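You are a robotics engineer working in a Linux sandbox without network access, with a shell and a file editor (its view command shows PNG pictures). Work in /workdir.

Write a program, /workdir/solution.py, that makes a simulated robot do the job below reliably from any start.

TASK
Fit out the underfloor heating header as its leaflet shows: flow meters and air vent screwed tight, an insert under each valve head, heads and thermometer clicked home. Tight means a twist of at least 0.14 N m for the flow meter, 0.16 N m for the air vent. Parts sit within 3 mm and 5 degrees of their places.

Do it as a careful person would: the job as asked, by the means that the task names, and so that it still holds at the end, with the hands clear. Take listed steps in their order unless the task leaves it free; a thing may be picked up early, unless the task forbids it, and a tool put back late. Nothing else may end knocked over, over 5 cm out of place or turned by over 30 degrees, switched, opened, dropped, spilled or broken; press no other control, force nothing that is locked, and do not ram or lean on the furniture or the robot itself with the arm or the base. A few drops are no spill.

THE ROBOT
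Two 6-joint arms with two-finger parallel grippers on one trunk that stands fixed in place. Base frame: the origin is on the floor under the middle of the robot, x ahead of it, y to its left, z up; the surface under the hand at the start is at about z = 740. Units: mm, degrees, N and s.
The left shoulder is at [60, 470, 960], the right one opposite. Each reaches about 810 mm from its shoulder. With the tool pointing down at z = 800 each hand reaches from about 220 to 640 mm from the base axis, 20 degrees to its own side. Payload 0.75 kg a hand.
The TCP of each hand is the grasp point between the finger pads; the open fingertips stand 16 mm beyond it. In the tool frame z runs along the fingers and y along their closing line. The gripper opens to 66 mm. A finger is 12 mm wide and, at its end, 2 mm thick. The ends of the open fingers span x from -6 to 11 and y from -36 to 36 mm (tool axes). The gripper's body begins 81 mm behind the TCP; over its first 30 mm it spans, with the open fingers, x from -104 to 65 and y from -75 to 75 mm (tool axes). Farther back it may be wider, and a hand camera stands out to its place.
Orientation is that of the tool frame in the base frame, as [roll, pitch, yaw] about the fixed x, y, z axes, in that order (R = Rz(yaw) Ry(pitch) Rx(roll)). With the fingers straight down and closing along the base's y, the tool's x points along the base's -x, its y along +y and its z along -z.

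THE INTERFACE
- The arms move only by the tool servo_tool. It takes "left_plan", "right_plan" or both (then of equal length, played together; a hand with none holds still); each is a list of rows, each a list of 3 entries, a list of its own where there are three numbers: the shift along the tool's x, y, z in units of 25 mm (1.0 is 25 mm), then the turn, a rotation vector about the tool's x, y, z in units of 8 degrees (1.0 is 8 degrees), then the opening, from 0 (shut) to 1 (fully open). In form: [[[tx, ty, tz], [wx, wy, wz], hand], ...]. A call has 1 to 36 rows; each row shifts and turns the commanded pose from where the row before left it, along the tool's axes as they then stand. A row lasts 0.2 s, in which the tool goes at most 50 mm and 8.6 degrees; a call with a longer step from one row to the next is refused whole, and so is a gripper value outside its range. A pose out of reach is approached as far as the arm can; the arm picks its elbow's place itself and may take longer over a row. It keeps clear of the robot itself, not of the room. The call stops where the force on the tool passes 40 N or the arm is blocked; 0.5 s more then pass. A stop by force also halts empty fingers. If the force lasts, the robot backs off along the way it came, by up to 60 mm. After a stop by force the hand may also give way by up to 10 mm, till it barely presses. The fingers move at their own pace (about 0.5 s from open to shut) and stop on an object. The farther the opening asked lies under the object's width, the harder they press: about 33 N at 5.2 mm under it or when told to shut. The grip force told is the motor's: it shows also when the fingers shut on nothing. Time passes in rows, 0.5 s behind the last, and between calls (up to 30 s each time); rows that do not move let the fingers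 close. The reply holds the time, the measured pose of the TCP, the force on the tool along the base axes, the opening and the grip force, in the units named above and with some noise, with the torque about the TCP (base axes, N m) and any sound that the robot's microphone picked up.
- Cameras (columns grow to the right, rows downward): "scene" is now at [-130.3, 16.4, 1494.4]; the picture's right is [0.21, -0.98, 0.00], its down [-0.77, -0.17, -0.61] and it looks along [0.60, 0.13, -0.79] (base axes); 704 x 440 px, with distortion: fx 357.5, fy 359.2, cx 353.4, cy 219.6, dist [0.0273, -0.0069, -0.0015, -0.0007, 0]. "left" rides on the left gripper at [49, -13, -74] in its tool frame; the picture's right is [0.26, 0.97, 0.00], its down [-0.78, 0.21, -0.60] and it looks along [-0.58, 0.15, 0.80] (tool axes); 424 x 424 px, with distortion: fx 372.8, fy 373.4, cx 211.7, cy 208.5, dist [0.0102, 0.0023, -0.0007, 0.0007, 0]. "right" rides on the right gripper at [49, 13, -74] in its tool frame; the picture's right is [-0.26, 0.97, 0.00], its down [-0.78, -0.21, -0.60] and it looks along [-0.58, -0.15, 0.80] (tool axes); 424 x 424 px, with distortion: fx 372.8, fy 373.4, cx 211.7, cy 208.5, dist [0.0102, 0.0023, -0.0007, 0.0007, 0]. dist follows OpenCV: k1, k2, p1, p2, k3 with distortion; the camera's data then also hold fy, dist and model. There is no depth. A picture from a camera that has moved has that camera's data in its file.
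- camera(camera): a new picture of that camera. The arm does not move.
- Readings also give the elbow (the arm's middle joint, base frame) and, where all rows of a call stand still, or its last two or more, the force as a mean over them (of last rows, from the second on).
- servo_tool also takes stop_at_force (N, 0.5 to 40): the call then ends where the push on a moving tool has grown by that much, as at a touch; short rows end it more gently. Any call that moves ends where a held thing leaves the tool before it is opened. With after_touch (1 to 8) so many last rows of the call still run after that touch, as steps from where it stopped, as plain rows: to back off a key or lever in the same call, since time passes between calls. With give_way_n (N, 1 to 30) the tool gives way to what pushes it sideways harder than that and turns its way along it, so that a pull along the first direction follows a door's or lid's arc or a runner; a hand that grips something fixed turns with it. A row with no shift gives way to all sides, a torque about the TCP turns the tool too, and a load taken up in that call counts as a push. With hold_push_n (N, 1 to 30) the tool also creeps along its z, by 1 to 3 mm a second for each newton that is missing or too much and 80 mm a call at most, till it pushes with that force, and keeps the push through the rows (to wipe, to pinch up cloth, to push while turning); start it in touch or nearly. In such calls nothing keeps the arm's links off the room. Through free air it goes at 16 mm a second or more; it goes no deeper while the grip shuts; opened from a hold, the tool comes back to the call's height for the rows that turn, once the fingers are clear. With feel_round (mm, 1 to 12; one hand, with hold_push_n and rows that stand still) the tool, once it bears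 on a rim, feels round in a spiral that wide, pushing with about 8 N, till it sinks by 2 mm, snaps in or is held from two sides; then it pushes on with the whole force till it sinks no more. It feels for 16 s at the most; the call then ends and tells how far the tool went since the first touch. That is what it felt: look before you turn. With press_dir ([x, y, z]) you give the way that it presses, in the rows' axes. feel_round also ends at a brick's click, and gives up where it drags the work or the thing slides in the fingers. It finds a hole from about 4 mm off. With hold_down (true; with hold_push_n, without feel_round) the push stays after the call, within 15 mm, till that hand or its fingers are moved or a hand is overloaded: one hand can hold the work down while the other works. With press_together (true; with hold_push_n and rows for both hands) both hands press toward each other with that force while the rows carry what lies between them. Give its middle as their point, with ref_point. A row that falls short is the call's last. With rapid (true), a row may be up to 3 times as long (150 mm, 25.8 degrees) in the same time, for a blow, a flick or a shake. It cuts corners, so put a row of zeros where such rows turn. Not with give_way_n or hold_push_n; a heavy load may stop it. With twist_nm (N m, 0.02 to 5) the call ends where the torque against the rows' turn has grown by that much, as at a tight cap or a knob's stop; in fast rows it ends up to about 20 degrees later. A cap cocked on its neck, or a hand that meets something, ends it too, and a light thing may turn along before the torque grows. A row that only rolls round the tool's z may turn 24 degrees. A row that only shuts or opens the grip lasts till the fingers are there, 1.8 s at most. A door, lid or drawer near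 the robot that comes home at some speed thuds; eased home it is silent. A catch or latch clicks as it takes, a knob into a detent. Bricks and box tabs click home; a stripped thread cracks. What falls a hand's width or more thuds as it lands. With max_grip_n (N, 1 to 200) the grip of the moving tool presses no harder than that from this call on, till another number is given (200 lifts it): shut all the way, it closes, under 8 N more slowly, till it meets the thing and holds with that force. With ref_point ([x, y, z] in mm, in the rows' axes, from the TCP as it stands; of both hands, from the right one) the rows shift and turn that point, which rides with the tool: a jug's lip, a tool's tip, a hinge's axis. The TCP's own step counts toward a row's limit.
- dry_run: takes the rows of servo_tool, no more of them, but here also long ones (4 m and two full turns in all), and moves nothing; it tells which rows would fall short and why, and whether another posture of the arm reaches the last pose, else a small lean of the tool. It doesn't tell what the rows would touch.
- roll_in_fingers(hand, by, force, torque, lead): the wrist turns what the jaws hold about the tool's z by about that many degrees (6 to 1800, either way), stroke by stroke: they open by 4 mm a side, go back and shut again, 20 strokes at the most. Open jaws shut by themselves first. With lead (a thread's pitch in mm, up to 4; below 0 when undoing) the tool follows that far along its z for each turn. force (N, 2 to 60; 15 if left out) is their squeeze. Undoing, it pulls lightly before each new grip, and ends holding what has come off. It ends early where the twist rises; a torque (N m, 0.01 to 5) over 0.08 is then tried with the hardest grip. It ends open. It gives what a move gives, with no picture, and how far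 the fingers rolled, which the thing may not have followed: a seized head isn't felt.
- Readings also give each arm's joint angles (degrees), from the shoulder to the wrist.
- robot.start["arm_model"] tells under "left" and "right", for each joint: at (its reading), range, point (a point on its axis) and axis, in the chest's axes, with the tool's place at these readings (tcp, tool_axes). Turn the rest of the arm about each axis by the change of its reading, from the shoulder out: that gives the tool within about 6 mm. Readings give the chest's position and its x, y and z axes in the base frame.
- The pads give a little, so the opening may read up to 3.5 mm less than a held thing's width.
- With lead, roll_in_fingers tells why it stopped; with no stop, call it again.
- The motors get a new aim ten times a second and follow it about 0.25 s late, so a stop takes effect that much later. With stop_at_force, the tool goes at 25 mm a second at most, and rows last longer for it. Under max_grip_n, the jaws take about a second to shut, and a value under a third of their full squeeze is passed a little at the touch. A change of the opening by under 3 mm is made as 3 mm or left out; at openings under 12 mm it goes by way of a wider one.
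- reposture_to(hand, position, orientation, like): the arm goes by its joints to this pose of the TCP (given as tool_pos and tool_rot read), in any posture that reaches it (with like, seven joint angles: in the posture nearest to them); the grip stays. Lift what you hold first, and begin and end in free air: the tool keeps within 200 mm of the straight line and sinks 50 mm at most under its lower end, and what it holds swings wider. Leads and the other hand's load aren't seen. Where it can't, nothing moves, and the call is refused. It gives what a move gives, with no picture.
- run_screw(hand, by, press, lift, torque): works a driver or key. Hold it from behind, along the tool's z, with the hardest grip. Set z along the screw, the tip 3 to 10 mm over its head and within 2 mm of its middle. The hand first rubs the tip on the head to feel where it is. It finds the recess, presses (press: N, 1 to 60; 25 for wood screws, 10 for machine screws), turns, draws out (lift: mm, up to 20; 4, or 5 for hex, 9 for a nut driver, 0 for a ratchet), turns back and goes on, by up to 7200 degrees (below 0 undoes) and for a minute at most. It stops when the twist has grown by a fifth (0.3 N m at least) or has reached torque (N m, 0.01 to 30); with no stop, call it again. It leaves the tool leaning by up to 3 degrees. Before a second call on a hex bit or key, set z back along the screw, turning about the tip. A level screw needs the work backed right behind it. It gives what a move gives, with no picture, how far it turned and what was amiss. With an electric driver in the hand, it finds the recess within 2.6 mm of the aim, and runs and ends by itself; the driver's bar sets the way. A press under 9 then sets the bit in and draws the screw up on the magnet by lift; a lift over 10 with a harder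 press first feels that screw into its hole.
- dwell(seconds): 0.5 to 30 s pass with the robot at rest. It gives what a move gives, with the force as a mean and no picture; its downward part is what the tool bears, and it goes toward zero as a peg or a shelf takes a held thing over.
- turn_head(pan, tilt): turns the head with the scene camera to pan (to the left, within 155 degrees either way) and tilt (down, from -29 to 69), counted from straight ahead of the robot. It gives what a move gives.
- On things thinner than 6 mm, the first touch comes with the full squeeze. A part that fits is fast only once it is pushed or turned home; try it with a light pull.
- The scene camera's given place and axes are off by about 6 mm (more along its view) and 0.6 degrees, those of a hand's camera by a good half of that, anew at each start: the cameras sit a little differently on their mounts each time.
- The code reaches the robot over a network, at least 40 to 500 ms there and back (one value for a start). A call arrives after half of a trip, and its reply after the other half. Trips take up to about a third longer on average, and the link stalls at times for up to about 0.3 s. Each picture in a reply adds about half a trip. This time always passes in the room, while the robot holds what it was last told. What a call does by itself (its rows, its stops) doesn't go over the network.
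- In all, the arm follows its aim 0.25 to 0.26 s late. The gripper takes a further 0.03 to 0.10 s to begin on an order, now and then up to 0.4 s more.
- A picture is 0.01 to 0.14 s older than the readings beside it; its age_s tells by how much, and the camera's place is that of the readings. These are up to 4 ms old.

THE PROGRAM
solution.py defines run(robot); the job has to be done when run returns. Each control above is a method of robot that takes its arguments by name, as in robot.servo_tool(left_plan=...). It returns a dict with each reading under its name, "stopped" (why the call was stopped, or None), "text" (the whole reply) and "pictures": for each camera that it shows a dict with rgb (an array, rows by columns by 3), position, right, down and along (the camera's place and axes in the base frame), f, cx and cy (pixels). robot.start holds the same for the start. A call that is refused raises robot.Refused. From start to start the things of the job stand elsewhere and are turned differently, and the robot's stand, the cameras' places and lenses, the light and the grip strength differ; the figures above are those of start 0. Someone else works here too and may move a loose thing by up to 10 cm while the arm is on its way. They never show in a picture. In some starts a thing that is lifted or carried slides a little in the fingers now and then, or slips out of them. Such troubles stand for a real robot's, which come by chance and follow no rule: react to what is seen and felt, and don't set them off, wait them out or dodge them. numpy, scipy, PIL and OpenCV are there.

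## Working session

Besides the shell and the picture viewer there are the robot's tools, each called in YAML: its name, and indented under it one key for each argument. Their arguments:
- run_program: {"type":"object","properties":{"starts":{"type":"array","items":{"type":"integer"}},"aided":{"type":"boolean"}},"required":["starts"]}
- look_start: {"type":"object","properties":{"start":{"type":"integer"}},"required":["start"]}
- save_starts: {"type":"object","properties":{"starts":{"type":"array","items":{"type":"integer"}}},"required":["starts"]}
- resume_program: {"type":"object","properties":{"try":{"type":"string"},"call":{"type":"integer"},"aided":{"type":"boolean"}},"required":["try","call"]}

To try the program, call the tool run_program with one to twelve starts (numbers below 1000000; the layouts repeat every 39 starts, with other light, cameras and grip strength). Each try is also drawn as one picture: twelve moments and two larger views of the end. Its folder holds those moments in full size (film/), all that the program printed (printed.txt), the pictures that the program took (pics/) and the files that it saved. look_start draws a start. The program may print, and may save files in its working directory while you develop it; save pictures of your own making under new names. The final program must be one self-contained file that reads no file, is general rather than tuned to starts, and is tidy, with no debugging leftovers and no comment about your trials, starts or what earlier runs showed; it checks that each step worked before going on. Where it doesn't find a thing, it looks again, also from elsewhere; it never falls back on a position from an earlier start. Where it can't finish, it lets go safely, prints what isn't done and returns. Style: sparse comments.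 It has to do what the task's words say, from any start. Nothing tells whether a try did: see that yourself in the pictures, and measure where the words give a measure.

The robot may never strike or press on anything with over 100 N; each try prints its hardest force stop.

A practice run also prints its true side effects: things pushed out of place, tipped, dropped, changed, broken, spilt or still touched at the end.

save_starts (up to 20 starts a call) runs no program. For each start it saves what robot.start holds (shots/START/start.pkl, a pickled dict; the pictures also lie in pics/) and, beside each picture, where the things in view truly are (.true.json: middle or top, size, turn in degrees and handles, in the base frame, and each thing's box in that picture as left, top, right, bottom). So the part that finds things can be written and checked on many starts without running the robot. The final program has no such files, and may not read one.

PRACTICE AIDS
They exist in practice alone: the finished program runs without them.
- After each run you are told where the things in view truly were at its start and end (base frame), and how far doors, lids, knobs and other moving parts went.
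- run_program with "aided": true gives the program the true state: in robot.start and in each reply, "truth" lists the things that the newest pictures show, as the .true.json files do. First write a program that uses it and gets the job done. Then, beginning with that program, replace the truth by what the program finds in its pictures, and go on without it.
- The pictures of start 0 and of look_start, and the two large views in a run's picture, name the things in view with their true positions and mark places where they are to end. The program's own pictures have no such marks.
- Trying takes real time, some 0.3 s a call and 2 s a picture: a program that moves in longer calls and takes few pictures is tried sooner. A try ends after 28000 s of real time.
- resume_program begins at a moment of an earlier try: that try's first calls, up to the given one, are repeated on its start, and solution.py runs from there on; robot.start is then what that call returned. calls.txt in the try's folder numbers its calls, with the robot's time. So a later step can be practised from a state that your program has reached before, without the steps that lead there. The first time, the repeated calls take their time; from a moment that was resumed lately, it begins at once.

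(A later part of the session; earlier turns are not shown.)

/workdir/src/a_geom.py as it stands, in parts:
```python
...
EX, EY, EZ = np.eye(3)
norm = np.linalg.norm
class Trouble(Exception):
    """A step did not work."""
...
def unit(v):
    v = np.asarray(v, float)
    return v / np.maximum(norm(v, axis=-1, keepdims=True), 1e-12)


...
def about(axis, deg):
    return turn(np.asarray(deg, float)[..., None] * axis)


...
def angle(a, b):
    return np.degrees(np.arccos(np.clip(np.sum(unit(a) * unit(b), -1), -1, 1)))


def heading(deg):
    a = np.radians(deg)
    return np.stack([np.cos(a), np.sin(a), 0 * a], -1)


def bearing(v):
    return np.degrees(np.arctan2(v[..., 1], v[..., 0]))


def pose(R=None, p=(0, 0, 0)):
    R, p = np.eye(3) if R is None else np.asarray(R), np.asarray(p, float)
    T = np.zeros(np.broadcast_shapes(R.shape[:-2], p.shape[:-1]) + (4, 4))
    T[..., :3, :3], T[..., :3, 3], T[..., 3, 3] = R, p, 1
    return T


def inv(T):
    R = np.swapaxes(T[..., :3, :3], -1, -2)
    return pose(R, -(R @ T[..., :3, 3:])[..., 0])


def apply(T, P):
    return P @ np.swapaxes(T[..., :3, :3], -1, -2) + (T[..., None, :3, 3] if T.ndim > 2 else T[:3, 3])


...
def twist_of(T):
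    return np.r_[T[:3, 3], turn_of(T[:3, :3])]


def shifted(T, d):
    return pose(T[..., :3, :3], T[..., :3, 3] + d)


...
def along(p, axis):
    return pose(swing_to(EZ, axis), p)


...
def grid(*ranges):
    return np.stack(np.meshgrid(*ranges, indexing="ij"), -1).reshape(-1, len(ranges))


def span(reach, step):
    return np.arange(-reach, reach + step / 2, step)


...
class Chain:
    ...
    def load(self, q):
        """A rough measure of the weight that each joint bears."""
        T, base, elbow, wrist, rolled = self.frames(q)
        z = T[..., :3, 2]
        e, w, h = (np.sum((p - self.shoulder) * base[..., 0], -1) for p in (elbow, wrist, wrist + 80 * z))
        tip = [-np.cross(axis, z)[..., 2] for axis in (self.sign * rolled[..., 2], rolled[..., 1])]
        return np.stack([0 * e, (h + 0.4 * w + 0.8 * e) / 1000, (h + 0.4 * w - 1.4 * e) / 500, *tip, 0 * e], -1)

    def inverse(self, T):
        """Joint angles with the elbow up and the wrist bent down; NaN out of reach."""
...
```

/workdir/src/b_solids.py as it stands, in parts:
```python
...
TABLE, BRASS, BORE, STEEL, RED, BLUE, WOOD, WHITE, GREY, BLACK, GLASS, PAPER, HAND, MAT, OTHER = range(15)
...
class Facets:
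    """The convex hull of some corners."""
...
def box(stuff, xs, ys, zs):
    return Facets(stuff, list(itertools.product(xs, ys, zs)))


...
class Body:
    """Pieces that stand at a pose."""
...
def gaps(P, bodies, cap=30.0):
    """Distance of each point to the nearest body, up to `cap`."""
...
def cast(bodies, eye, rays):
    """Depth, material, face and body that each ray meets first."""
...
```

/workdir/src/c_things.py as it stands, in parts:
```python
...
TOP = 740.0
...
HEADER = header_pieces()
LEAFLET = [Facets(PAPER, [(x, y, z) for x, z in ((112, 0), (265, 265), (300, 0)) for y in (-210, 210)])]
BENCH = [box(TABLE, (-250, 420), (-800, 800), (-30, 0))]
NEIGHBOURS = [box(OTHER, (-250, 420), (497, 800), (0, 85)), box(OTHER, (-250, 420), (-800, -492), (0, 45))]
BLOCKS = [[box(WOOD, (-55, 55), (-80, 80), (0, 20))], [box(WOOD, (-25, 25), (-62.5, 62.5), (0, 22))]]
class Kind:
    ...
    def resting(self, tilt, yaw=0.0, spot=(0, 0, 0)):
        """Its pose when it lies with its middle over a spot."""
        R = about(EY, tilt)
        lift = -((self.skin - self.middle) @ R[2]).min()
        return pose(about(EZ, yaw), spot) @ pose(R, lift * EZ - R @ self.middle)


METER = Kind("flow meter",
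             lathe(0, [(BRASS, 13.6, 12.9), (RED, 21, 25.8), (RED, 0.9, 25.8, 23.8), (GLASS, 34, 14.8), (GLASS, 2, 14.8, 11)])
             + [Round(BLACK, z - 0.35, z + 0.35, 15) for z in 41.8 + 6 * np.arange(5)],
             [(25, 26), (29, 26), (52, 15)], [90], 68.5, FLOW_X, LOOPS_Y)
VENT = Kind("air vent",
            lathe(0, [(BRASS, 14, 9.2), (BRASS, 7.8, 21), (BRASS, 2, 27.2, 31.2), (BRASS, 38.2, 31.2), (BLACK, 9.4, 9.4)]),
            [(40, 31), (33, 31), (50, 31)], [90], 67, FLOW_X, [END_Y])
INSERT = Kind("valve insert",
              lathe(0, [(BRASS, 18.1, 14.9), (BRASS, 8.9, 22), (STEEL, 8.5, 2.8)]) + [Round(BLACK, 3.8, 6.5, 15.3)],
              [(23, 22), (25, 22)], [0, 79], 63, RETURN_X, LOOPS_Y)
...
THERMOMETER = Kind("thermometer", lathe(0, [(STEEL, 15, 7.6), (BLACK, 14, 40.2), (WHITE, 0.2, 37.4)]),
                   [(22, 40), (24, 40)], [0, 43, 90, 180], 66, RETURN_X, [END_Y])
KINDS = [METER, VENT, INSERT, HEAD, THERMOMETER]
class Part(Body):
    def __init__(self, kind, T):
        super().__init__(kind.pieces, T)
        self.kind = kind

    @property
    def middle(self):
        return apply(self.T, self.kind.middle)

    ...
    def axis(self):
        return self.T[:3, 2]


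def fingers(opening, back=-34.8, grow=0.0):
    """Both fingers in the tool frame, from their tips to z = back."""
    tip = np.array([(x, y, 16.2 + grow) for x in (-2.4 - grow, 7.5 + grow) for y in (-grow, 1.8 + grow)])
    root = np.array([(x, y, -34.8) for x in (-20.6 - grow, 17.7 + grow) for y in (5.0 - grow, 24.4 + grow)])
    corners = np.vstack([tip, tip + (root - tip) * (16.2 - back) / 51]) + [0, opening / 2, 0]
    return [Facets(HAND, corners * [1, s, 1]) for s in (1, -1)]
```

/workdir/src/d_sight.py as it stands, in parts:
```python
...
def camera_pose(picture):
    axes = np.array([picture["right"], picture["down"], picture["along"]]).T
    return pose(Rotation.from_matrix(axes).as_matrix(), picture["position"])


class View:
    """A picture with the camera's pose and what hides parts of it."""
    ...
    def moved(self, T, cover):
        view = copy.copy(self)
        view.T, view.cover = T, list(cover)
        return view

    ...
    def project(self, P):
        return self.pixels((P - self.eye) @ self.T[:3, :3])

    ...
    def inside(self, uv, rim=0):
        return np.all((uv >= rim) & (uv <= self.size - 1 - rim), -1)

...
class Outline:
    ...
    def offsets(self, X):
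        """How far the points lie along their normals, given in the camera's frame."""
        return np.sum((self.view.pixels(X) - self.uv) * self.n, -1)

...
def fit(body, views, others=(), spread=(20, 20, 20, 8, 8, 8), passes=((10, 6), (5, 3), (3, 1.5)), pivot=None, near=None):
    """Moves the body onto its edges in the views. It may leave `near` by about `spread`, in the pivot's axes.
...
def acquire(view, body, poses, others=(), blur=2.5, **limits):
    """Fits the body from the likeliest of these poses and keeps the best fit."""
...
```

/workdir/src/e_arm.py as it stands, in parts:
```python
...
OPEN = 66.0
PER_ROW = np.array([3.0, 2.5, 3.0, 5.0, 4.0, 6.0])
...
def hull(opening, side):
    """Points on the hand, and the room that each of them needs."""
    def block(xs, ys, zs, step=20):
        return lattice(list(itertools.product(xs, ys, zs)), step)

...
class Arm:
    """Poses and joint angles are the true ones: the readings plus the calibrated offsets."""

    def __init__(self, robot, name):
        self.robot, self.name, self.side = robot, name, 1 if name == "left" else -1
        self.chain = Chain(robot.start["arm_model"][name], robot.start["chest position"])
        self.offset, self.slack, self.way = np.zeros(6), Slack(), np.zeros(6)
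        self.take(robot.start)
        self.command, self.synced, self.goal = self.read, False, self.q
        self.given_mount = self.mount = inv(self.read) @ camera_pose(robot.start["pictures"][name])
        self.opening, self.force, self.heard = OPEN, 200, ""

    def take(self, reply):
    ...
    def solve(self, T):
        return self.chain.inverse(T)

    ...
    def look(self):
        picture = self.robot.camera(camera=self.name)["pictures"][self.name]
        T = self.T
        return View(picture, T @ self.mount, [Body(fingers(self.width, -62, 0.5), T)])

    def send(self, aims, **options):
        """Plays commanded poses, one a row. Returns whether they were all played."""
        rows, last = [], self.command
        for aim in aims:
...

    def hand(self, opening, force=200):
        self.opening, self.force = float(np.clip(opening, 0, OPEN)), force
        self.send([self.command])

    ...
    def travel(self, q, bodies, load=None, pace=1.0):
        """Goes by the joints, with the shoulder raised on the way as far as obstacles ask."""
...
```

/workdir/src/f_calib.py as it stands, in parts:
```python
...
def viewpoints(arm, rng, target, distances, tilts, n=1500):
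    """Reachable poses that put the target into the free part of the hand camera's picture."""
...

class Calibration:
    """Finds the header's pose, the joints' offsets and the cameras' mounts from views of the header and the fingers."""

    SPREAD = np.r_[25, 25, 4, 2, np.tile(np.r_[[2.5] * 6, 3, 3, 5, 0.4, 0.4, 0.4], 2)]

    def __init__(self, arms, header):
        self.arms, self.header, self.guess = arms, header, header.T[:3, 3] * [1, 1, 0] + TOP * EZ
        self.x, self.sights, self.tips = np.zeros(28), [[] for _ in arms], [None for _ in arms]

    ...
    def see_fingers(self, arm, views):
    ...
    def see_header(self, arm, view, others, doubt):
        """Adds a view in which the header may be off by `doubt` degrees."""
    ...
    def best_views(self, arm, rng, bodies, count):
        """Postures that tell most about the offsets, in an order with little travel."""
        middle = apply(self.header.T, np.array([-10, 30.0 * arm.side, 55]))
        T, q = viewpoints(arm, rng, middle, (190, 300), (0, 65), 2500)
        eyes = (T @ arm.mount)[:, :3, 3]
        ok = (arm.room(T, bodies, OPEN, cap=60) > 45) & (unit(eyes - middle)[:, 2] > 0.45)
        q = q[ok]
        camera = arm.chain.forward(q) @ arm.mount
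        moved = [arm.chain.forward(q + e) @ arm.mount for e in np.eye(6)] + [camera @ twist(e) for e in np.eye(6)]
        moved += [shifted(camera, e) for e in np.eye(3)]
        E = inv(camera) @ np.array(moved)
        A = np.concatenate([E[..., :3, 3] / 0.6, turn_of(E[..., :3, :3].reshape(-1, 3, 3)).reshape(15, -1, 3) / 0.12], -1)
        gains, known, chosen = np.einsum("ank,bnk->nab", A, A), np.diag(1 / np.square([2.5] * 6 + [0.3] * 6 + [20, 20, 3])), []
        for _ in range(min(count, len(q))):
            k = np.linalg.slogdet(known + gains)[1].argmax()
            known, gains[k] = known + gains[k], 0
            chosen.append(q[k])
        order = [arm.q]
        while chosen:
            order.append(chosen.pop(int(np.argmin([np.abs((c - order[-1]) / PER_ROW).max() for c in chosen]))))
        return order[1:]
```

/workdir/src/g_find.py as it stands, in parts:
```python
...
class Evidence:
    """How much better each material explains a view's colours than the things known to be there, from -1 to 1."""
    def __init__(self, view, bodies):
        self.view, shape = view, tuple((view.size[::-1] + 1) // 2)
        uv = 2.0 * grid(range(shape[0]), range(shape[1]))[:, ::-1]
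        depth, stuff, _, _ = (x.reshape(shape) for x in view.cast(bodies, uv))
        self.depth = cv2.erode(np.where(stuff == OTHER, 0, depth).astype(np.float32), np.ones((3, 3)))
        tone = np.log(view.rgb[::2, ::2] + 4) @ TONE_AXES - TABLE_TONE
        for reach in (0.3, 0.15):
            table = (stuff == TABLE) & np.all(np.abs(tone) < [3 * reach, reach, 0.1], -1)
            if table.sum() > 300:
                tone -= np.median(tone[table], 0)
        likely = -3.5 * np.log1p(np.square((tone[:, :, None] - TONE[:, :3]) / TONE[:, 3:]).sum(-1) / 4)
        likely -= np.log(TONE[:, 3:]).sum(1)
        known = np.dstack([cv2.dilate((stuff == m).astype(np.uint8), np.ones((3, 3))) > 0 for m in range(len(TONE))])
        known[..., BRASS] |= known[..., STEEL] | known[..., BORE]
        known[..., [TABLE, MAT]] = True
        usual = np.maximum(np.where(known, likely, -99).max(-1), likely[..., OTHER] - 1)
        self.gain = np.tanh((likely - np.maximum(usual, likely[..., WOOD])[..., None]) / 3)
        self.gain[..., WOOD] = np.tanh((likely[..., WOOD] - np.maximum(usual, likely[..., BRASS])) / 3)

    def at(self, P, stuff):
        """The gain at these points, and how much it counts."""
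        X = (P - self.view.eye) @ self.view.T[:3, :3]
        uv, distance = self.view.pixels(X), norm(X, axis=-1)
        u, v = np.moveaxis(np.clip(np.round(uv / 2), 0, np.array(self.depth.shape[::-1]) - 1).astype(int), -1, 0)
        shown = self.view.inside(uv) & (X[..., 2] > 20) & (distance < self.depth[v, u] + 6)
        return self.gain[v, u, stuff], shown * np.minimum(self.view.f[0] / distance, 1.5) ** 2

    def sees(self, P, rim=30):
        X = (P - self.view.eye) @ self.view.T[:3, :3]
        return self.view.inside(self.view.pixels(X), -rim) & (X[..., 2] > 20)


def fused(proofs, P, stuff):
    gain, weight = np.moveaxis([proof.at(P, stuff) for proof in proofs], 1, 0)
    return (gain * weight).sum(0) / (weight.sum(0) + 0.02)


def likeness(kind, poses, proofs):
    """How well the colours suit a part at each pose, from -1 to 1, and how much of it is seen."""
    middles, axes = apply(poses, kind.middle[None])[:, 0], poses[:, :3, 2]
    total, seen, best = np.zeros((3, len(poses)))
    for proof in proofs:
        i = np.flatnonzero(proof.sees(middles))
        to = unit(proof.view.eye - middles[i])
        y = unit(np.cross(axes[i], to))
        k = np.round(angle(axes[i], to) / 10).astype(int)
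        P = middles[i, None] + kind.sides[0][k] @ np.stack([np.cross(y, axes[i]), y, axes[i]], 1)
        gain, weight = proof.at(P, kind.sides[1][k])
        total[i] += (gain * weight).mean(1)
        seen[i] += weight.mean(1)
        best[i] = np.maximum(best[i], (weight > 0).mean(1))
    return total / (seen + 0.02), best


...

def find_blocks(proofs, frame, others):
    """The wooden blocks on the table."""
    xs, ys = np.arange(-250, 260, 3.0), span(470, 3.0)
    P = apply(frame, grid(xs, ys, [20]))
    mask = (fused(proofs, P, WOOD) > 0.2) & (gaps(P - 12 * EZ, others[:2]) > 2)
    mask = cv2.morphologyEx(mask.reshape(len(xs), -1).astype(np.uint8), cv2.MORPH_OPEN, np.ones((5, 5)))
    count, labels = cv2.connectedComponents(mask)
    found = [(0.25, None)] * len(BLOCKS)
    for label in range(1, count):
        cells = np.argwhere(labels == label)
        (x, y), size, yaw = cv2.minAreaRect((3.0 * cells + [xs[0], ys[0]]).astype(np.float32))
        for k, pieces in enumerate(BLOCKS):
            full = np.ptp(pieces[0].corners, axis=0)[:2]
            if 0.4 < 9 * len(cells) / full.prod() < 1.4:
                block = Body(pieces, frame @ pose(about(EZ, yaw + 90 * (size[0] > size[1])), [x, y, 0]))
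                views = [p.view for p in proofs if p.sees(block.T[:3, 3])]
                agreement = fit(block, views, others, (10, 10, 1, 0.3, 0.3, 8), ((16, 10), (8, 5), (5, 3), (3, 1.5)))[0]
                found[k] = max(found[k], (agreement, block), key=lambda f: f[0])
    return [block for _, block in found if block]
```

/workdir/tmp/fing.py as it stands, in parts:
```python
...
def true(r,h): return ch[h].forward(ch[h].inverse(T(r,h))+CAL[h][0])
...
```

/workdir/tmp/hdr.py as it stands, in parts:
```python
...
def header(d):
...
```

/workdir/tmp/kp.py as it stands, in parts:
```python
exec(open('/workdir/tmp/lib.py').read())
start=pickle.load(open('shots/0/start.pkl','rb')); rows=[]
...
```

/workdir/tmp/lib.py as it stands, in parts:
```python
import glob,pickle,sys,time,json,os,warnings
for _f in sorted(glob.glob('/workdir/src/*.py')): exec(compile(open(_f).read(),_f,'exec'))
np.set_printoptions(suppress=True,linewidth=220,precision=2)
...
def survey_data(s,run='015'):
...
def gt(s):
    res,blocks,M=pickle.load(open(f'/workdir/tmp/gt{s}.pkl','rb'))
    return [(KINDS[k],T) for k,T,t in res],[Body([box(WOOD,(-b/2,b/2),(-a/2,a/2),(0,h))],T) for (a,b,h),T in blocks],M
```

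```bash
cd /workdir && python3 - <<'E'
s=open('src/c_things.py').read()
s=s.replace('''LEAFLET = [Facets(PAPER, [(x, y, z) for x, z in ((112, 0), (265, 265), (300, 0)) for y in (-210, 210)])]
BENCH = [box(TABLE, (-250, 420), (-800, 800), (-30, 0))]
NEIGHBOURS = [box(OTHER, (-250, 420), (497, 800), (0, 85)), box(OTHER, (-250, 420), (-800, -492), (0, 45))]''',
'''LEAFLET = [Facets(PAPER, [(x, y, z) for x, z in ((116, 0), (268, 265), (312, 265), (312, 0)) for y in (-210, 210)])]
BENCH = [box(TABLE, (-250, 310), (-800, 800), (-30, 0))]
NEIGHBOURS = [box(OTHER, (-130, 40), (505, 800), (0, 35)), box(OTHER, (35, 110), (505, 620), (0, 85)),
              box(OTHER, (-130, 420), (610, 900), (0, 190)), box(OTHER, (-100, 30), (-800, -495), (0, 30)),
              box(OTHER, (-100, 110), (-900, -660), (0, 190)), box(OTHER, (310, 420), (-800, 800), (0, 40)),
              Facets(OTHER, apply(pose(None, [0, -738, 0]), LEAFLET[0].corners))]''')
open('src/c_things.py','w').write(s)
s=open('src/g_find.py').read()
s=s.replace('''        self.gain[..., WOOD] = np.tanh((likely[..., WOOD] - np.maximum(usual, likely[..., BRASS])) / 3)
''','''        self.gain[..., WOOD] = np.tanh((likely[..., WOOD] - np.maximum(usual, likely[..., BRASS])) / 3)
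        self.gain[..., TABLE] = -self.gain[..., [BRASS, RED, BLUE, WHITE, GLASS, BLACK]].max(-1)
''')
i,j=s.index("def likeness("),s.index("def find_blocks(")
s=s[:i]+'''def likeness(kind, poses, proofs, stuff=None):
    """How well the colours suit a part (or that material) at each pose, from -1 to 1, and how much of it is seen."""
    middles, axes = apply(poses, kind.middle[None])[:, 0], poses[:, :3, 2]
    total, seen, best = np.zeros((3, len(poses)))
    for proof in proofs:
        i = np.flatnonzero(proof.sees(middles, 90))
        to = unit(proof.view.eye - middles[i])
        y = unit(np.cross(axes[i], to))
        k = np.round(angle(axes[i], to) / 10).astype(int)
        P = middles[i, None] + kind.sides[0][k] @ np.stack([np.cross(y, axes[i]), y, axes[i]], 1)
        gain, weight = proof.at(P, kind.sides[1][k] if stuff is None else stuff)
        total[i] += (gain * weight).mean(1)
        seen[i] += weight.mean(1)
        best[i] = np.maximum(best[i], (weight > 0).mean(1))
    return np.array([total / (seen + 0.02), best])


def refit(part, proofs, others, doubt=4.0, rise=2.5, lean=6.0):
    """Fits a part that is off by about `doubt` mm in the best views of it, and rates the result."""
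    ring = part.middle + 12 * heading(np.arange(0, 360, 60))
    views = [p.view for p in sorted(proofs, key=lambda p: -p.at(ring, 0)[1].sum())[:3] if p.sees(part.middle, 20)]
    part.quality = 0.0
    if views:
        scale = min(v.f[0] / norm(v.eye - part.middle) for v in views)
        passes = [(r, r * 0.6) for r in (18, 10, 6) if r < 2.5 * doubt * scale] + [(4, 2.2), (3, 1.5)]
        agreement = fit(part, views, others, (doubt, doubt, rise, lean, lean, 2 * lean), passes, pose(None, part.middle))[0]
        like, shown = likeness(part.kind, part.T[None], proofs)[:, 0]
        part.quality = (like + 1.5 * min(agreement, 0.65)) / 2 * min(shown / 0.65, 1)
    return part


def candidates(kind, proofs, spots, others, count):
    """The likeliest parts of a kind that lie on these spots."""
    colours = np.argsort(-np.bincount(kind.sides[1].ravel()))[:1 + (kind is THERMOMETER)]
    poses, found = [], []
    for tilt in kind.rests:
        height = apply(kind.resting(tilt), kind.middle)
        seeds = spots[np.max([fused(proofs, spots + height, m) for m in colours], 0) > 0.15]
        yaws = np.arange(0, 360 if tilt % 180 else 1, 15.0)
        poses.append(kind.resting(tilt, yaws[:, None], seeds[None]).reshape(-1, 4, 4))
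    poses = np.concatenate(poses)
    like, shown = np.concatenate([likeness(kind, p, proofs) for p in np.array_split(poses, len(poses) // 4000 + 1)], 1)
    scores, middles = like * np.minimum(shown / 0.65, 1), apply(poses, kind.middle[None])[:, 0]
    while len(found) < count and scores.max(initial=0) > 0.25:
        here = norm(middles - middles[scores.argmax()], axis=1) < 0.8 * kind.width
        tried, local = [], np.where(here, scores, -1)
        while local.max() > 0.7 * scores.max() and len(tried) < 4:
            T = poses[local.argmax()]
            local[angle(poses[:, :3, 2], T[:3, 2]) < 35] = -1
            tried.append(refit(Part(kind, T), proofs, others))
        found.append(max(tried, key=lambda part: part.quality))
        scores[here] = -1
    return found


def overlap(a, b):
    core = apply(a.T, np.linspace(0.2, 0.8, 5)[:, None] * a.kind.length * EZ)
    return gaps(core, [b]).min() < 2


def find_parts(proofs, spots, others):
    """All parts on these spots; where two claim the same place, the better and larger one wins."""
    found, parts = [p for kind in KINDS for p in candidates(kind, proofs, spots, others, len(kind.places) + 3)], []
    for part in sorted(found, key=lambda p: -p.quality * p.kind.sides[2].max() ** 0.3):
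        if part.quality > 0.5 and not any(overlap(part, p) or overlap(p, part) for p in parts):
            parts.append(part)
    return parts


def read_dial(part, proofs):
    """Turns a thermometer's x axis to its blue triangle. Returns whether that was seen."""
    P = grid(span(18, 0.5), span(18, 0.5), [part.kind.length])
    P = P[norm(P[:, :2], axis=1) < 18]
    above = [p for p in proofs if angle(p.view.eye - part.middle, part.axis) < 72]
    blue = P[fused(above, apply(part.T, P), BLUE) > 0.3] if above else []
    if len(blue) < 40:
        return False
    blue = blue[norm(blue - np.median(blue, 0), axis=1) < 8]
    part.T = part.T @ pose(about(EZ, bearing(blue.mean(0))))
    return True


'''+s[j:]
s=s.replace("    def sees(self, P, rim=30):","    def sees(self, P, rim=0):").replace("if p.sees(block.T[:3, 3])]","if p.sees(block.T[:3, 3], 30)]")
open('src/g_find.py','w').write(s)
s=open('src/c_things.py').read()
s=s.replace("        self.kind = kind\n\n    @property","        self.kind, self.quality, self.tries = kind, 1.0, 0\n\n    @property")
s=s.replace('''        return self.T[:3, 2]
''','''        return self.T[:3, 2]

    @property
    def foot(self):
        return self.T[:3, 3]
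''')
open('src/c_things.py','w').write(s)
s=open('src/e_arm.py').read()
s=s.replace('''        self.given_mount = self.mount = inv(self.read) @ camera_pose(robot.start["pictures"][name])
''','''        self.given_mount = self.mount = inv(self.read) @ camera_pose(robot.start["pictures"][name])
        self.first_view = View(robot.start["pictures"][name], self.mount)
''')
s=s.replace('''        picture = self.robot.camera(camera=self.name)["pictures"][self.name]
        T = self.T
''','''        picture = self.robot.camera(camera=self.name)["pictures"][self.name]
        angles = self.chain.inverse(camera_pose(picture) @ inv(self.given_mount))
        if 0.03 < np.abs(angles - self.angles).max() < 5:
            dbg('moved since reply', angles - self.angles)
            self.angles = angles
        T = self.T
''')
s=s.replace('''    def hand(self, opening, force=200):''','''    def home(self):
        return self.solve(pose(np.diag([-1.0, 1, -1]), [300, 400 * self.side, 1020]))

    def hand(self, opening, force=200):''')
open('src/e_arm.py','w').write(s)
s=open('src/f_calib.py').read()
s=s.replace('''        order = [arm.q]
        while chosen:
            order.append(chosen.pop(int(np.argmin([np.abs((c - order[-1]) / PER_ROW).max() for c in chosen]))))
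        return order[1:]''','''        return tour(arm.q, chosen)''').replace('''class Calibration:''','''def tour(start, postures):
    """The postures in an order with little travel."""
    order, left = [start], list(postures)
    while left:
        order.append(left.pop(int(np.argmin([np.abs((q - order[-1]) / PER_ROW).max() for q in left]))))
    return order[1:]


class Calibration:''').replace('"""Postures that tell most about the offsets, in an order with little travel."""','"""Postures that tell most about the offsets."""')
open('src/f_calib.py','w').write(s)
E
cat > src/h_plan.py <<'E'
# ---------------------------------------------------------------- choosing grips

SPINS = np.arange(0, 360, 10.0)
SPARES = ((14, 0.0), (9, 0.5), (5, 1.5))
BACK = pose(None, [0, 0, -45])
REGRASP = 4.0


def spun(T, deg):
    return T @ pose(about(EZ, deg))


def grip_pose(slant, height, depth):
    """The tool in a part's frame. At slant 0 it comes from the top; above 0 its camera faces the part's lower end."""
    R = about(EY, -np.asarray(slant)) @ np.diag([-1.0, 1, -1])
    return pose(R, np.multiply.outer(height, EZ) - 2 * R[..., 0] - np.asarray(depth)[..., None] * R[..., 2])


class Grips:
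    """Ways to hold a kind of part, with a cost for being less safe; those that `fit` suit the header."""

    def __init__(self, kind):
        slants = np.r_[np.arange(20, 66, 3), np.arange(-150, 20, 10), np.arange(70, 151, 10)]
        slant, which, depth = grid(slants, range(len(kind.grips)), (4, 7, 10, 13)).T
        height, width = np.array(kind.grips)[which].T
        G = grip_pose(slant, height, depth)
        ok = [gaps(apply(T, hull(w + 1, 1)[0]), [Body(kind.pieces)], 3).min() > -0.3 for T, w in zip(G, width)]
        self.G, self.width, self.slant = G[ok], width[ok], slant[ok]
        self.cost = (0.3 * which + ((depth - 4) / 7) ** 2 + (width != width[0]) + (np.abs(slant - 40) / 60) ** 2)[ok]
        self.fit = (self.slant >= 20) & (self.slant <= 65) & (self.width == width[0])
        self.cost[~self.fit] = (0.3 * which + ((depth - 4) / 7) ** 2 + (width != width[0]))[ok][~self.fit]


grips_of = functools.lru_cache(None)(Grips)


def strain(arm, *poses):
    """A cost that grows as any of these poses nears the arm's limits."""
    Q = np.array([arm.solve(T) for T in poses])
    ease = np.where(np.ptp(Q, axis=0).max(-1) < 70, arm.ease(Q).min(0), -99)
    return np.where(ease > -3, 2 * np.exp(-np.maximum(ease, -3) / 4), np.inf)


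def squeeze(room):
    """A cost that grows as the room round the hand runs out."""
    return np.where(room > -5, 3 * np.exp(-np.maximum(room, -5) / 1.7), np.inf)


def cheapest(bound, extra, limit=np.inf):
    """The least of bound + extra(index), and its index; `extra` is asked only where it can matter."""
    order, best = np.argsort(bound, axis=None), (limit, None)
    for k in range(0, len(order), 100):
        i = order[k:k + 100]
        i = i[bound.flat[i] < best[0]]
        if not len(i):
            break
        total = bound.flat[i] + extra(*np.unravel_index(i, bound.shape))
        if total.min() < best[0]:
            best = total.min(), np.unravel_index(i[total.argmin()], bound.shape)
    return best


def rooms(arm, T, openings, bodies):
    room = np.zeros(len(T))
    for opening in np.unique(openings):
        room[openings == opening] = arm.room(T[openings == opening], bodies, opening, cap=9)
    return room


def table_strain(arm, T):
    """The cost of taking or leaving a thing on the table at these poses of the tool."""
    cost, slope = np.full(T.shape[:-2], np.inf), np.abs(T[..., 2, 1])
    ok = (slope < 0.72) & (T[..., 2, 2] < -0.35)
    cost[ok] = strain(arm, T[ok], T[ok] @ BACK, shifted(T[ok], 60 * EZ)) + 3 * slope[ok] ** 2
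    return cost


def seat_costs(arm, kind, seat, G, bodies, spins=SPINS):
    """The cost of seating a part with each of these grips, for each turn of the grip round the part."""
    T = spun(seat, spins) @ G[:, None]
    cost = strain(arm, T, shifted(T, 45 * EZ), T @ BACK)
    ok = cost < min(cost.min() + 6, np.inf)
    cost[~ok] = np.inf
    cost[ok] += squeeze(arm.room(T[ok], bodies, kind.grips[0][1] + 7, cap=9)) if ok.any() else 0
    return cost


def onward_costs(arm, kind, seat, bodies):
    """The same for all grips of a kind. Only the thermometer has to go in at the turn at which it is taken."""
    grips = grips_of(kind)
    cost = np.full((len(grips.G), len(SPINS)), np.inf)
    cost[grips.fit] = seat_costs(arm, kind, seat, grips.G[grips.fit], bodies)
    return cost if kind is THERMOMETER else np.broadcast_to(cost.min(1, keepdims=True), cost.shape)


def levelled(part):
    """The part's pose, turned round its axis so that x points down where that is free to choose."""
    if part.kind is THERMOMETER:
        return part.T
    return spun(part.T, bearing(-part.T[2, :3]))


class Pick:
    """The best way for an arm to take a part, given what it costs to go on with each grip."""

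    def __init__(self, arm, part, onward, bodies, limit=np.inf):
        grips = grips_of(part.kind)
        self.arm, self.part = arm, part
        T = spun(levelled(part), SPINS) @ grips.G[:, None]
        bound = grips.cost[:, None] + onward + part.tries + 4 * max(0.7 - part.quality, 0) + np.zeros(len(SPINS))
        bound[bound < limit] += table_strain(arm, T[bound < limit])
        spare, care = np.array(SPARES).T

        def extra(g, k, s):
            return squeeze(rooms(arm, T[g, k], grips.width[g] + spare[s], bodies))

        self.cost, index = cheapest(bound[..., None] + care, extra, limit)
        if index is None:
            self.cost = np.inf
        else:
            g, k, s = index
            self.T, self.width, self.opening = T[g, k], grips.width[g], grips.width[g] + spare[s]
            dbg_set(self, slant=grips.slant[g], g=g, onward=np.broadcast_to(onward, bound.shape)[g, k])


def plan_pick(parts, onward, bodies_but, limit=25.0):
    """The best pick of any of the parts, and whether it can go straight to the header. `onward` is by arm."""
    best, direct = None, True
    for part, arm in itertools.product(parts, onward):
        pick = Pick(arm, part, onward[arm], bodies_but(part), limit)
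        if pick.cost < limit:
            best, limit = pick, pick.cost
    least = min(cost.min() for cost in onward.values()) + REGRASP
    for part, arm in itertools.product(parts, onward) if least < limit else ():
        pick = Pick(arm, part, least + 0.7 * (onward[arm].min() + REGRASP > least + 1), bodies_but(part), limit)
        if pick.cost < limit:
            best, limit, direct = pick, pick.cost, False
    return best, direct


def plan_put(arm, part, held, spots, onward, bodies):
    """Where to lay a held part down so that it can be taken again with a grip that suits the header."""
    kind = part.kind
    lies = np.concatenate([kind.resting(tilt, np.arange(0, 360 if tilt % 180 else 1, 30.0)[:, None], spots[None])
                           .reshape(-1, 4, 4) for tilt in kind.rests])
    Q = spun(lies[:, None], np.arange(0, 360, 5.0)[None])
    if kind is THERMOMETER:
        lies = Q[:, ::6].reshape(-1, 4, 4)
        Q = spun(lies[:, None], np.arange(0, 30, 5.0)[None])
    puts = table_strain(arm, Q @ inv(held))
    T = Q[np.arange(len(Q)), puts.argmin(1)]
    bound = puts.min(1)
    ok = np.isfinite(bound)
    if ok.any():
        bound[ok] += squeeze(arm.room(T[ok] @ inv(held), bodies, arm.width + 12, cap=9))
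    grips, again = grips_of(kind), np.full(len(T), np.inf)
    for other, cost in onward.items():
        cost = cost + grips.cost[:, None]
        g = np.flatnonzero(cost.min(1) < cost.min() + 2.5)
        g = g[np.unique(grips.slant[g], return_index=True)[1]][::2]
        for k in np.flatnonzero(bound < 12) if len(g) else ():
            tools = spun(levelled(Part(kind, T[k])), SPINS[::2]) @ grips.G[g, None]
            again[k] = min(again[k], (table_strain(other, tools) + cost[g, ::2]).min())
    least = min(cost.min() for cost in onward.values())

    def extra(ks):
        direct = [min(Pick(a, Part(kind, T[k]), cost, bodies, least + 10).cost for a, cost in onward.items()) for k in ks]
        return np.minimum(direct, least + 12)

    order = np.argsort(bound + np.minimum(again, least + 12))[:12]
    total = bound[order] + extra(order)
    return T[order[total.argmin()]] if np.isfinite(total.min()) else None


def plan_strokes(arms, part, bodies):
    """The arm, the grip and the two ends of the longest swing round a standing part."""
    best, width = (0.0, None), part.kind.grips[0][1]
    for arm, slant in itertools.product(arms, range(25, 66, 5)):
        spins = bearing(part.foot - arm.chain.shoulder) + span(84, 3.0)
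        for height in [h for h, w in part.kind.grips if w == width]:
            G = grip_pose(slant, height, 6)
            T = spun(along(part.foot, part.axis), spins) @ G
            ok = strain(arm, T, T @ BACK) < 2.5
            if 3 * ok.sum() > best[0]:
                ok[ok] = arm.room(T[ok], bodies, width + 9, cap=5) > 1
                ends = np.flatnonzero(np.diff(np.r_[0, ok, 0])).reshape(-1, 2) - [0, 1]
                for a, b in spins[ends]:
                    worth = min(b - a, 110) * (1 - 0.1 * (height != part.kind.grips[0][0]) - abs(slant - 45) / 200)
                    if worth > best[0]:
                        best = worth, (arm, G, (a + b) / 2 + np.array([1, -1]) * min(b - a - 2, 96) / 2)
    return best[1]
E
cat > src/i_site.py <<'E'
# ---------------------------------------------------------------- what is where

class Site:
    """The robot's knowledge of the bench, and the looking that keeps it true."""

    def __init__(self, robot):
        self.robot, self.rng = robot, np.random.default_rng(1)
        self.arms = [Arm(robot, name) for name in ("left", "right")]
        self.header, self.blocks, self.loose, self.fitted = Body(HEADER, pose(None, [540, 20, TOP])), [], [], {}

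    def fixtures(self):
        return [self.header, Body(LEAFLET, self.header.T), Body(BENCH, self.header.T), *self.fitted.values()]

    def bodies(self, but=None):
        """What the cameras may see."""
        return [b for b in self.fixtures() + self.blocks + self.loose if b is not but]

    def obstacles(self, but=None):
        return self.bodies(but) + [Body(NEIGHBOURS, self.header.T)]

    def seat(self, kind, index):
        return self.header.T @ pose(about(EZ, 180), kind.places[index])

    def spots(self, step=4.0):
        """Points on the table, the header's board and the blocks."""
        P = apply(self.header.T, grid(np.arange(-240, 290, step), span(488, step), [0]))
        for body in [self.header, *self.blocks]:
            top = body.pieces[0].corners[:, 2].max()
            P[gaps(P + (top - 2) * EZ, [Body(body.pieces[:1], body.T)], 5) < 0, 2] += top
        return P[gaps(P + 12 * EZ, self.fixtures(), 5) > 2]

    def park(self, but=None):
        for arm in self.arms:
            if arm is not but and np.abs(arm.q - arm.home()).max() > 8:
                arm.travel(arm.home(), self.obstacles())

    def go(self, arm, q, but=None, load=None, pace=1.0):
        self.park(arm)
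        arm.travel(q, self.obstacles(but), load, pace)

    def find_header(self):
        picture = self.robot.start["pictures"]["scene"]
        for pan in (0, -15, 15, None):
            view = View(picture, camera_pose(picture))
            self.header.T = pose(None, [540, 20, TOP])
            poses = shifted(self.header.T, grid(span(170, 5), span(220, 5), [0]))
            bench = [Body(BENCH, self.header.T)]
            if acquire(view, self.header, poses, bench, blur=1.5, spread=(20, 20, 8, 0.7, 0.7, 2))[0] > 0.27:
                return
            if pan is not None:
                for arm in self.arms:
                    arm.travel(arm.home(), bench)
                self.robot.turn_head(pan=pan, tilt=50)
                picture = self.robot.camera(camera="scene")["pictures"]["scene"]
        raise Trouble("the header is not to be seen")

    def calibrate(self):
        calibration = Calibration(self.arms, self.header)
        calibration.solve()
        self.park()
        for arm, sights in zip(self.arms, calibration.sights):
            views = [arm.first_view]
            calibration.see_fingers(arm, views)
            for count in (7, 4, 4):
                for q in calibration.best_views(arm, self.rng, self.obstacles(), count):
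                    self.go(arm, q)
                    views.append(arm.look())
                    calibration.see_header(arm, views[-1], self.fixtures()[1:], 10 if len(sights) < 2 else 5)
                if len(sights) >= 6:
                    break
            else:
                raise Trouble("the %s hand's camera does not make out the header" % arm.name)
            calibration.see_fingers(arm, views)
            dbg('calibrated', arm.name, len(sights), arm.offset, twist_of(self.header.T))

    def survey(self, marks, arms, most, distances=(280, 380)):
        """Views from above that show these points."""
        options, bodies = [], self.fixtures()
        for arm in arms:
            targets = marks[self.rng.integers(len(marks), size=4000)]
            T, Q = viewpoints(arm, self.rng, targets, distances, (0, 60), len(targets))
            i = np.argsort((T @ arm.mount)[:, 2, 2] + self.rng.uniform(0, 0.2, len(T)))[:30 + 10 * most]
            for k in i[arm.room(T[i], self.obstacles(), OPEN, cap=45) > 30] if len(i) else ():
                view = arm.first_view.moved(T[k] @ arm.mount, [Body(fingers(OPEN, -62, 5), T[k])])
                to = marks - view.eye
                shown = view.inside(view.project(marks), 30) & (angle(to, -EZ) < 50) & (to @ view.T[:3, 2] > 0)
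                shown[shown] = cast(bodies + view.cover, view.eye, unit(to[shown]))[0] > norm(to[shown], axis=1)
                options.append((arm, Q[k], shown * unit(to)[:, 2] ** 2))
        chosen, seen = [], np.zeros(len(marks))
        while options and len(chosen) < most:
            gains = [np.maximum(shown - seen, 0).mean() for _, _, shown in options]
            if max(gains) < 0.012:
                break
            chosen.append(options.pop(int(np.argmax(gains))))
            seen = np.maximum(seen, chosen[-1][2])
        dbg('survey', len(chosen), (seen > 0).mean())
        views = []
        for arm in sorted(arms, key=lambda a: -np.abs(a.q - a.home()).max()):
            for q in tour(arm.q, [q for a, q, _ in chosen if a is arm]):
                self.go(arm, q)
                if arm.opening < OPEN:
                    arm.hand(OPEN)
                views.append(arm.look())
        return views

    def search(self, near=None, radius=130.0):
        """Looks over the whole table, or round a point, and notes what lies there."""
        marks = self.spots(22.0) + 15 * EZ
        if near is None:
            self.update(self.survey(marks, self.arms, 14), whole=True)
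        else:
            marks = marks[np.argsort(norm(marks - near, axis=1))[:int(np.pi * (radius / 22) ** 2)]]
            self.update(self.survey(marks, [min(self.arms, key=lambda a: norm(a.chain.shoulder - near))], 3))

    def update(self, views, whole=False):
        """Follows the known things into these views, forgets those that have gone and adds new ones."""
        proofs = [Evidence(view, self.fixtures()) for view in views]
        if not proofs:
            return
        if whole:
            self.blocks = find_blocks(proofs, self.header.T, self.fixtures()) or self.blocks
        for part in list(self.loose):
            bare, shown = likeness(part.kind, part.T[None], proofs, TABLE)[:, 0]
            if shown > 0.4:
                trial = refit(Part(part.kind, part.T), proofs, self.bodies(part), lean=4.0)
                dbg('  follow', part.kind.name, trial.quality, bare, shown, trial.middle - part.middle)
                if trial.quality > 0.55:
                    part.T, part.quality, part.views = trial.T, trial.quality, views
                elif bare > -0.2 or shown > 0.8:
                    self.loose.remove(part)
        spots = self.spots()
        spots = spots[(gaps(spots + 12 * EZ, self.loose, 12) > 8) & np.any([p.sees(spots, 40) for p in proofs], 0)]
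        for part in find_parts(proofs, spots, self.bodies()):
            if not any(overlap(part, other) for other in self.loose) and (part.quality > 0.62 or not self.spare(part.kind)):
                part.views = views
                self.loose.append(part)
                dbg('  new', part.kind.name, part.quality, part.middle, part.axis)
        for part in self.loose:
            if part.kind is THERMOMETER and part.views is views:
                read_dial(part, proofs)
        snap('update', views, self.loose + self.blocks, self.fixtures())

    def spare(self, kind):
        """Whether as many of a kind are known as the job needs."""
        return sum(p.kind is kind for p in [*self.loose, *self.fitted.values()]) >= len(kind.places)
E
cat > tmp/t_plan.py <<'E'
exec(open('/workdir/tmp/lib.py').read())
class Rb:
    def __init__(s,k): s.start=pickle.load(open(f'shots/{k}/start.pkl','rb'))
def mksite(s):
    V,things,H,_,_=survey_data(s); P,blocks,M=gt(s); site=Site(Rb(s)); site.header.T=H; site.blocks=blocks; site.loose=[Part(k,T) for k,T in P]
    for a in site.arms: a.width=26
    return site
if __name__=='__main__':
  for s in map(int,sys.argv[1:]):
    site=mksite(s); print('start',s,site.header.T[:2,3])
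    for kind in KINDS:
        n=len(kind.places); nat=site.arms[0 if kind in(METER,INSERT) else 1]; g=grips_of(kind); idx=list(range(n))[::-nat.side]
        first=next((i for i in idx if seat_costs(nat,kind,site.seat(kind,i),g.G[g.fit][::5],site.obstacles()).min()<3),idx[-1]); order=sorted(idx,key=lambda i:abs(i-first))
        for i in order:
            t=time.time(); seat=site.seat(kind,i); onward={a:onward_costs(a,kind,seat,site.obstacles()) for a in site.arms}; t1=time.time(); o=''
            for rep in range(3):
                pick,direct=plan_pick([p for p in site.loose if p.kind is kind],onward,site.obstacles)
                if pick is None: o+=' NONE'; break
                o+=' | %s sl %d open %d cost %.1f (onward %.1f)'%(pick.arm.name,pick.slant,pick.opening-pick.width,pick.cost,pick.onward)
                if direct: break
                sp=site.spots(30.); sp=sp[(gaps(sp+10*EZ,[b for b in site.obstacles(pick.part) if b.pieces is not BENCH],60)>50)&(sp[:,0]>site.header.T[0,3]-205)&(np.abs(sp[:,1])<330)&(sp[:,0]<520)]; sp=sp[np.linspace(0,len(sp)-1,12).astype(int)]
                pick.arm.width=pick.width; T=plan_put(pick.arm,pick.part,inv(pick.T)@pick.part.T,sp,onward,site.obstacles(pick.part))
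                if T is None: o+=' NOPUT'; break
                pick.part.T=T; o+=' put %s tilt %d'%(pick.part.middle[:2].round(),angle(T[:3,2],EZ))
            part=pick.part if pick else [p for p in site.loose if p.kind is kind][0]; site.loose.remove(part); part.T=seat; 
            if kind in(METER,VENT):
                st=plan_strokes(site.arms,part,site.obstacles()); o+=' || strokes '+('NONE' if st is None else '%s %d sl %d'%(st[0].name,st[2][0]-st[2][1],angle(st[1][:3,2],-EZ)))
            site.fitted[kind,i]=part
            print(' ',kind.name.split()[-1],i,'seat %.1f/%.1f'%tuple(c.min() for c in onward.values()),o,'  %.1f+%.1fs'%(t1-t,time.time()-t1),flush=True)
E
python3 - <<'E'
s=open('/workdir/tmp/lib.py').read()
s=s.replace("for _f in sorted","def dbg(*a): pass\ndef snap(*a): pass\ndef dbg_set(o,**k): o.__dict__.update(k)\nfor _f in sorted",1)
open('/workdir/tmp/lib.py','w').write(s)
E
export OMP_NUM_THREADS=1 OPENBLAS_NUM_THREADS=1; timeout 500 python3 tmp/t_plan.py 0 9 > tmp/o0.txt 2>&1 & timeout 500 python3 tmp/t_plan.py 24 15 > tmp/o1.txt 2>&1; wait; cat tmp/o0.txt tmp/o1.txt
```

```text
start 0 [509.3   69.55]
  meter 2 seat 0.0/0.2  | left sl 65 open 14 cost 0.6 (onward 0.1) || strokes left 96 sl 45   1.6+1.0s
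  meter 1 seat 0.0/4.9  | left sl 47 open 14 cost 0.7 (onward 0.2) || strokes left 96 sl 39   1.6+1.2s
  meter 0 seat 0.0/inf  | left sl 56 open 14 cost 2.2 (onward 0.1) || strokes left 96 sl 39   1.7+1.2s
  vent 0 seat 0.1/0.0  | right sl 110 open 5 cost 11.5 (onward 4.0) put [ 328. -208.] tilt 89 | right sl 32 open 14 cost 0.2 (onward 0.1) || strokes right 96 sl 45   2.2+2.9s
  insert 2 seat 0.9/1.1  | left sl 47 open 14 cost 1.7 (onward 1.7)   2.8+0.1s
  insert 1 seat 0.9/1.8  | left sl 47 open 14 cost 1.7 (onward 1.7)   2.7+0.1s
  insert 0 seat 0.9/3.1  | left sl 53 open 14 cost 2.7 (onward 1.7)   2.6+0.4s
  head 0 seat 0.0/0.6  | right sl 62 open 14 cost 1.4 (onward 0.8)   2.6+0.4s
  head 1 seat 0.0/0.1  | right sl 44 open 14 cost 0.2 (onward 0.2)   2.8+1.6s
  head 2 seat 0.0/0.0  | left sl -150 open 14 cost 4.0 (onward 4.0) put [329. -58.] tilt 89 | right sl 56 open 14 cost 0.2 (onward 0.1)   3.1+8.7s
  thermometer 0 seat 0.1/0.0  | right sl 44 open 14 cost 0.1 (onward 0.0)   2.7+0.0s
start 9 [454.4   68.18]
  meter 2 seat 0.0/0.0  | left sl 44 open 14 cost 0.9 (onward 0.2) || strokes left 96 sl 39   2.3+1.0s
  meter 1 seat 0.0/0.9  | left sl 65 open 14 cost 2.8 (onward 0.1) || strokes left 96 sl 34   2.2+1.3s
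  meter 0 seat 0.0/34.0  | left sl 62 open 9 cost 4.0 (onward 0.0) || strokes left 96 sl 34   2.1+1.4s
  vent 0 seat 0.0/0.0  | right sl 59 open 14 cost 0.4 (onward 0.0) || strokes right 96 sl 39   3.4+1.8s
  insert 2 seat 0.9/0.9  | left sl 47 open 14 cost 1.7 (onward 1.7)   3.4+0.1s
  insert 1 seat 0.9/1.5  | left sl 47 open 14 cost 1.7 (onward 1.7)   3.4+0.1s
  insert 0 seat 0.9/1.9  | left sl 47 open 14 cost 1.7 (onward 1.7)   3.0+0.0s
  head 0 seat 0.0/0.1  | right sl 47 open 14 cost 0.3 (onward 0.3)   3.1+0.0s
  head 1 seat 0.0/0.0  | right sl 65 open 14 cost 0.4 (onward 0.1)   3.6+0.2s
  head 2 seat 0.0/0.0  | right sl 130 open 14 cost 4.2 (onward 4.0) put [ 274. -149.] tilt 89 | right sl 38 open 14 cost 0.0 (onward 0.0)   3.7+0.8s
  thermometer 0 seat 0.0/0.0  | right sl 32 open 14 cost 0.2 (onward 0.0)   3.3+0.0s
start 24 [609.4  -76.68]
  meter 0 seat 1.0/1.9  | left sl 59 open 14 cost 3.5 (onward 1.1) || strokes left 22 sl 54   0.2+0.2s
  meter 1 seat inf/0.3  | left sl -150 open 14 cost 5.5 (onward 5.0) put [427. 304.] tilt 89 | left sl -150 open 14 cost 5.5 (onward 5.0) put [428.  64.] tilt 89 | left sl -100 open 14 cost 5.8 (onward 5.0) put [428.  64.] tilt 89 || strokes right 52 sl 50   0.3+2.6s
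  meter 2 seat inf/0.1  | left sl -100 open 9 cost 10.2 (onward 4.8) put [428.  64.] tilt 89 | right sl 44 open 14 cost 1.4 (onward 0.3) || strokes right 76 sl 45   0.6+2.1s
  vent 0 seat inf/0.0  | right sl 90 open 14 cost 4.4 (onward 4.0) put [ 430. -176.] tilt 89 | right sl 32 open 14 cost 0.2 (onward 0.1) || strokes right 96 sl 45   1.3+1.2s
  insert 1 seat 2.1/1.2  | right sl 47 open 14 cost 1.8 (onward 1.7)   1.3+0.1s
  insert 2 seat 5.5/1.0  | left sl -60 open 14 cost 5.7 (onward 5.7) put [429.   4.] tilt 0 | right sl 47 open 14 cost 1.7 (onward 1.7)   1.4+2.8s
  insert 0 seat 1.7/1.8  | left sl 47 open 14 cost 1.8 (onward 1.8)   1.2+0.0s
  head 0 seat 0.0/0.1  | right sl 47 open 14 cost 0.3 (onward 0.2)   1.3+0.2s
  head 1 seat 2.6/0.0  | right sl 53 open 14 cost 0.5 (onward 0.1)   1.4+0.2s
  head 2 seat 21.1/0.0  | right sl 53 open 14 cost 1.0 (onward 0.0)   1.5+0.1s
  thermometer 0 seat inf/0.0  | right sl 26 open 14 cost 0.2 (onward 0.0)   1.6+0.0s
start 15 [619.35 -30.7 ]
  meter 1 seat 2.2/2.2  | left sl 59 open 14 cost 4.0 (onward 2.7) || strokes NONE   0.1+0.1s
  meter 2 seat inf/0.3  | left sl -90 open 14 cost 5.5 (onward 5.0) put [439.  81.] tilt 89 | right sl 50 open 14 cost 2.0 (onward 0.7) || strokes right 46 sl 50   0.3+1.7s
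  meter 0 seat 0.3/inf  | left sl 65 open 9 cost 4.9 (onward 0.4) || strokes left 46 sl 50   0.3+0.2s
  vent 0 seat inf/0.0  | right sl 50 open 14 cost 0.3 (onward 0.1) || strokes right 88 sl 50   0.9+0.4s
  insert 2 seat 2.4/1.2  | right sl 50 open 14 cost 2.3 (onward 1.7)   1.2+0.2s
  insert 1 seat 1.8/1.8  | left sl 47 open 14 cost 2.8 (onward 1.9)   1.1+0.1s
  insert 0 seat 1.3/2.5  | left sl 53 open 14 cost 2.7 (onward 1.7)   1.1+0.1s
  head 0 seat 0.0/0.4  | right sl 59 open 14 cost 1.1 (onward 0.7)   1.1+0.1s
  head 1 seat 0.9/0.1  | right sl 62 open 14 cost 0.5 (onward 0.3)   1.2+0.1s
  head 2 seat 10.4/0.0  | right sl 65 open 14 cost 0.3 (onward 0.1)   1.3+0.0s
  thermometer 0 seat inf/0.0  | right sl 20 open 14 cost 0.4 (onward 0.1)   1.3+0.1s
```

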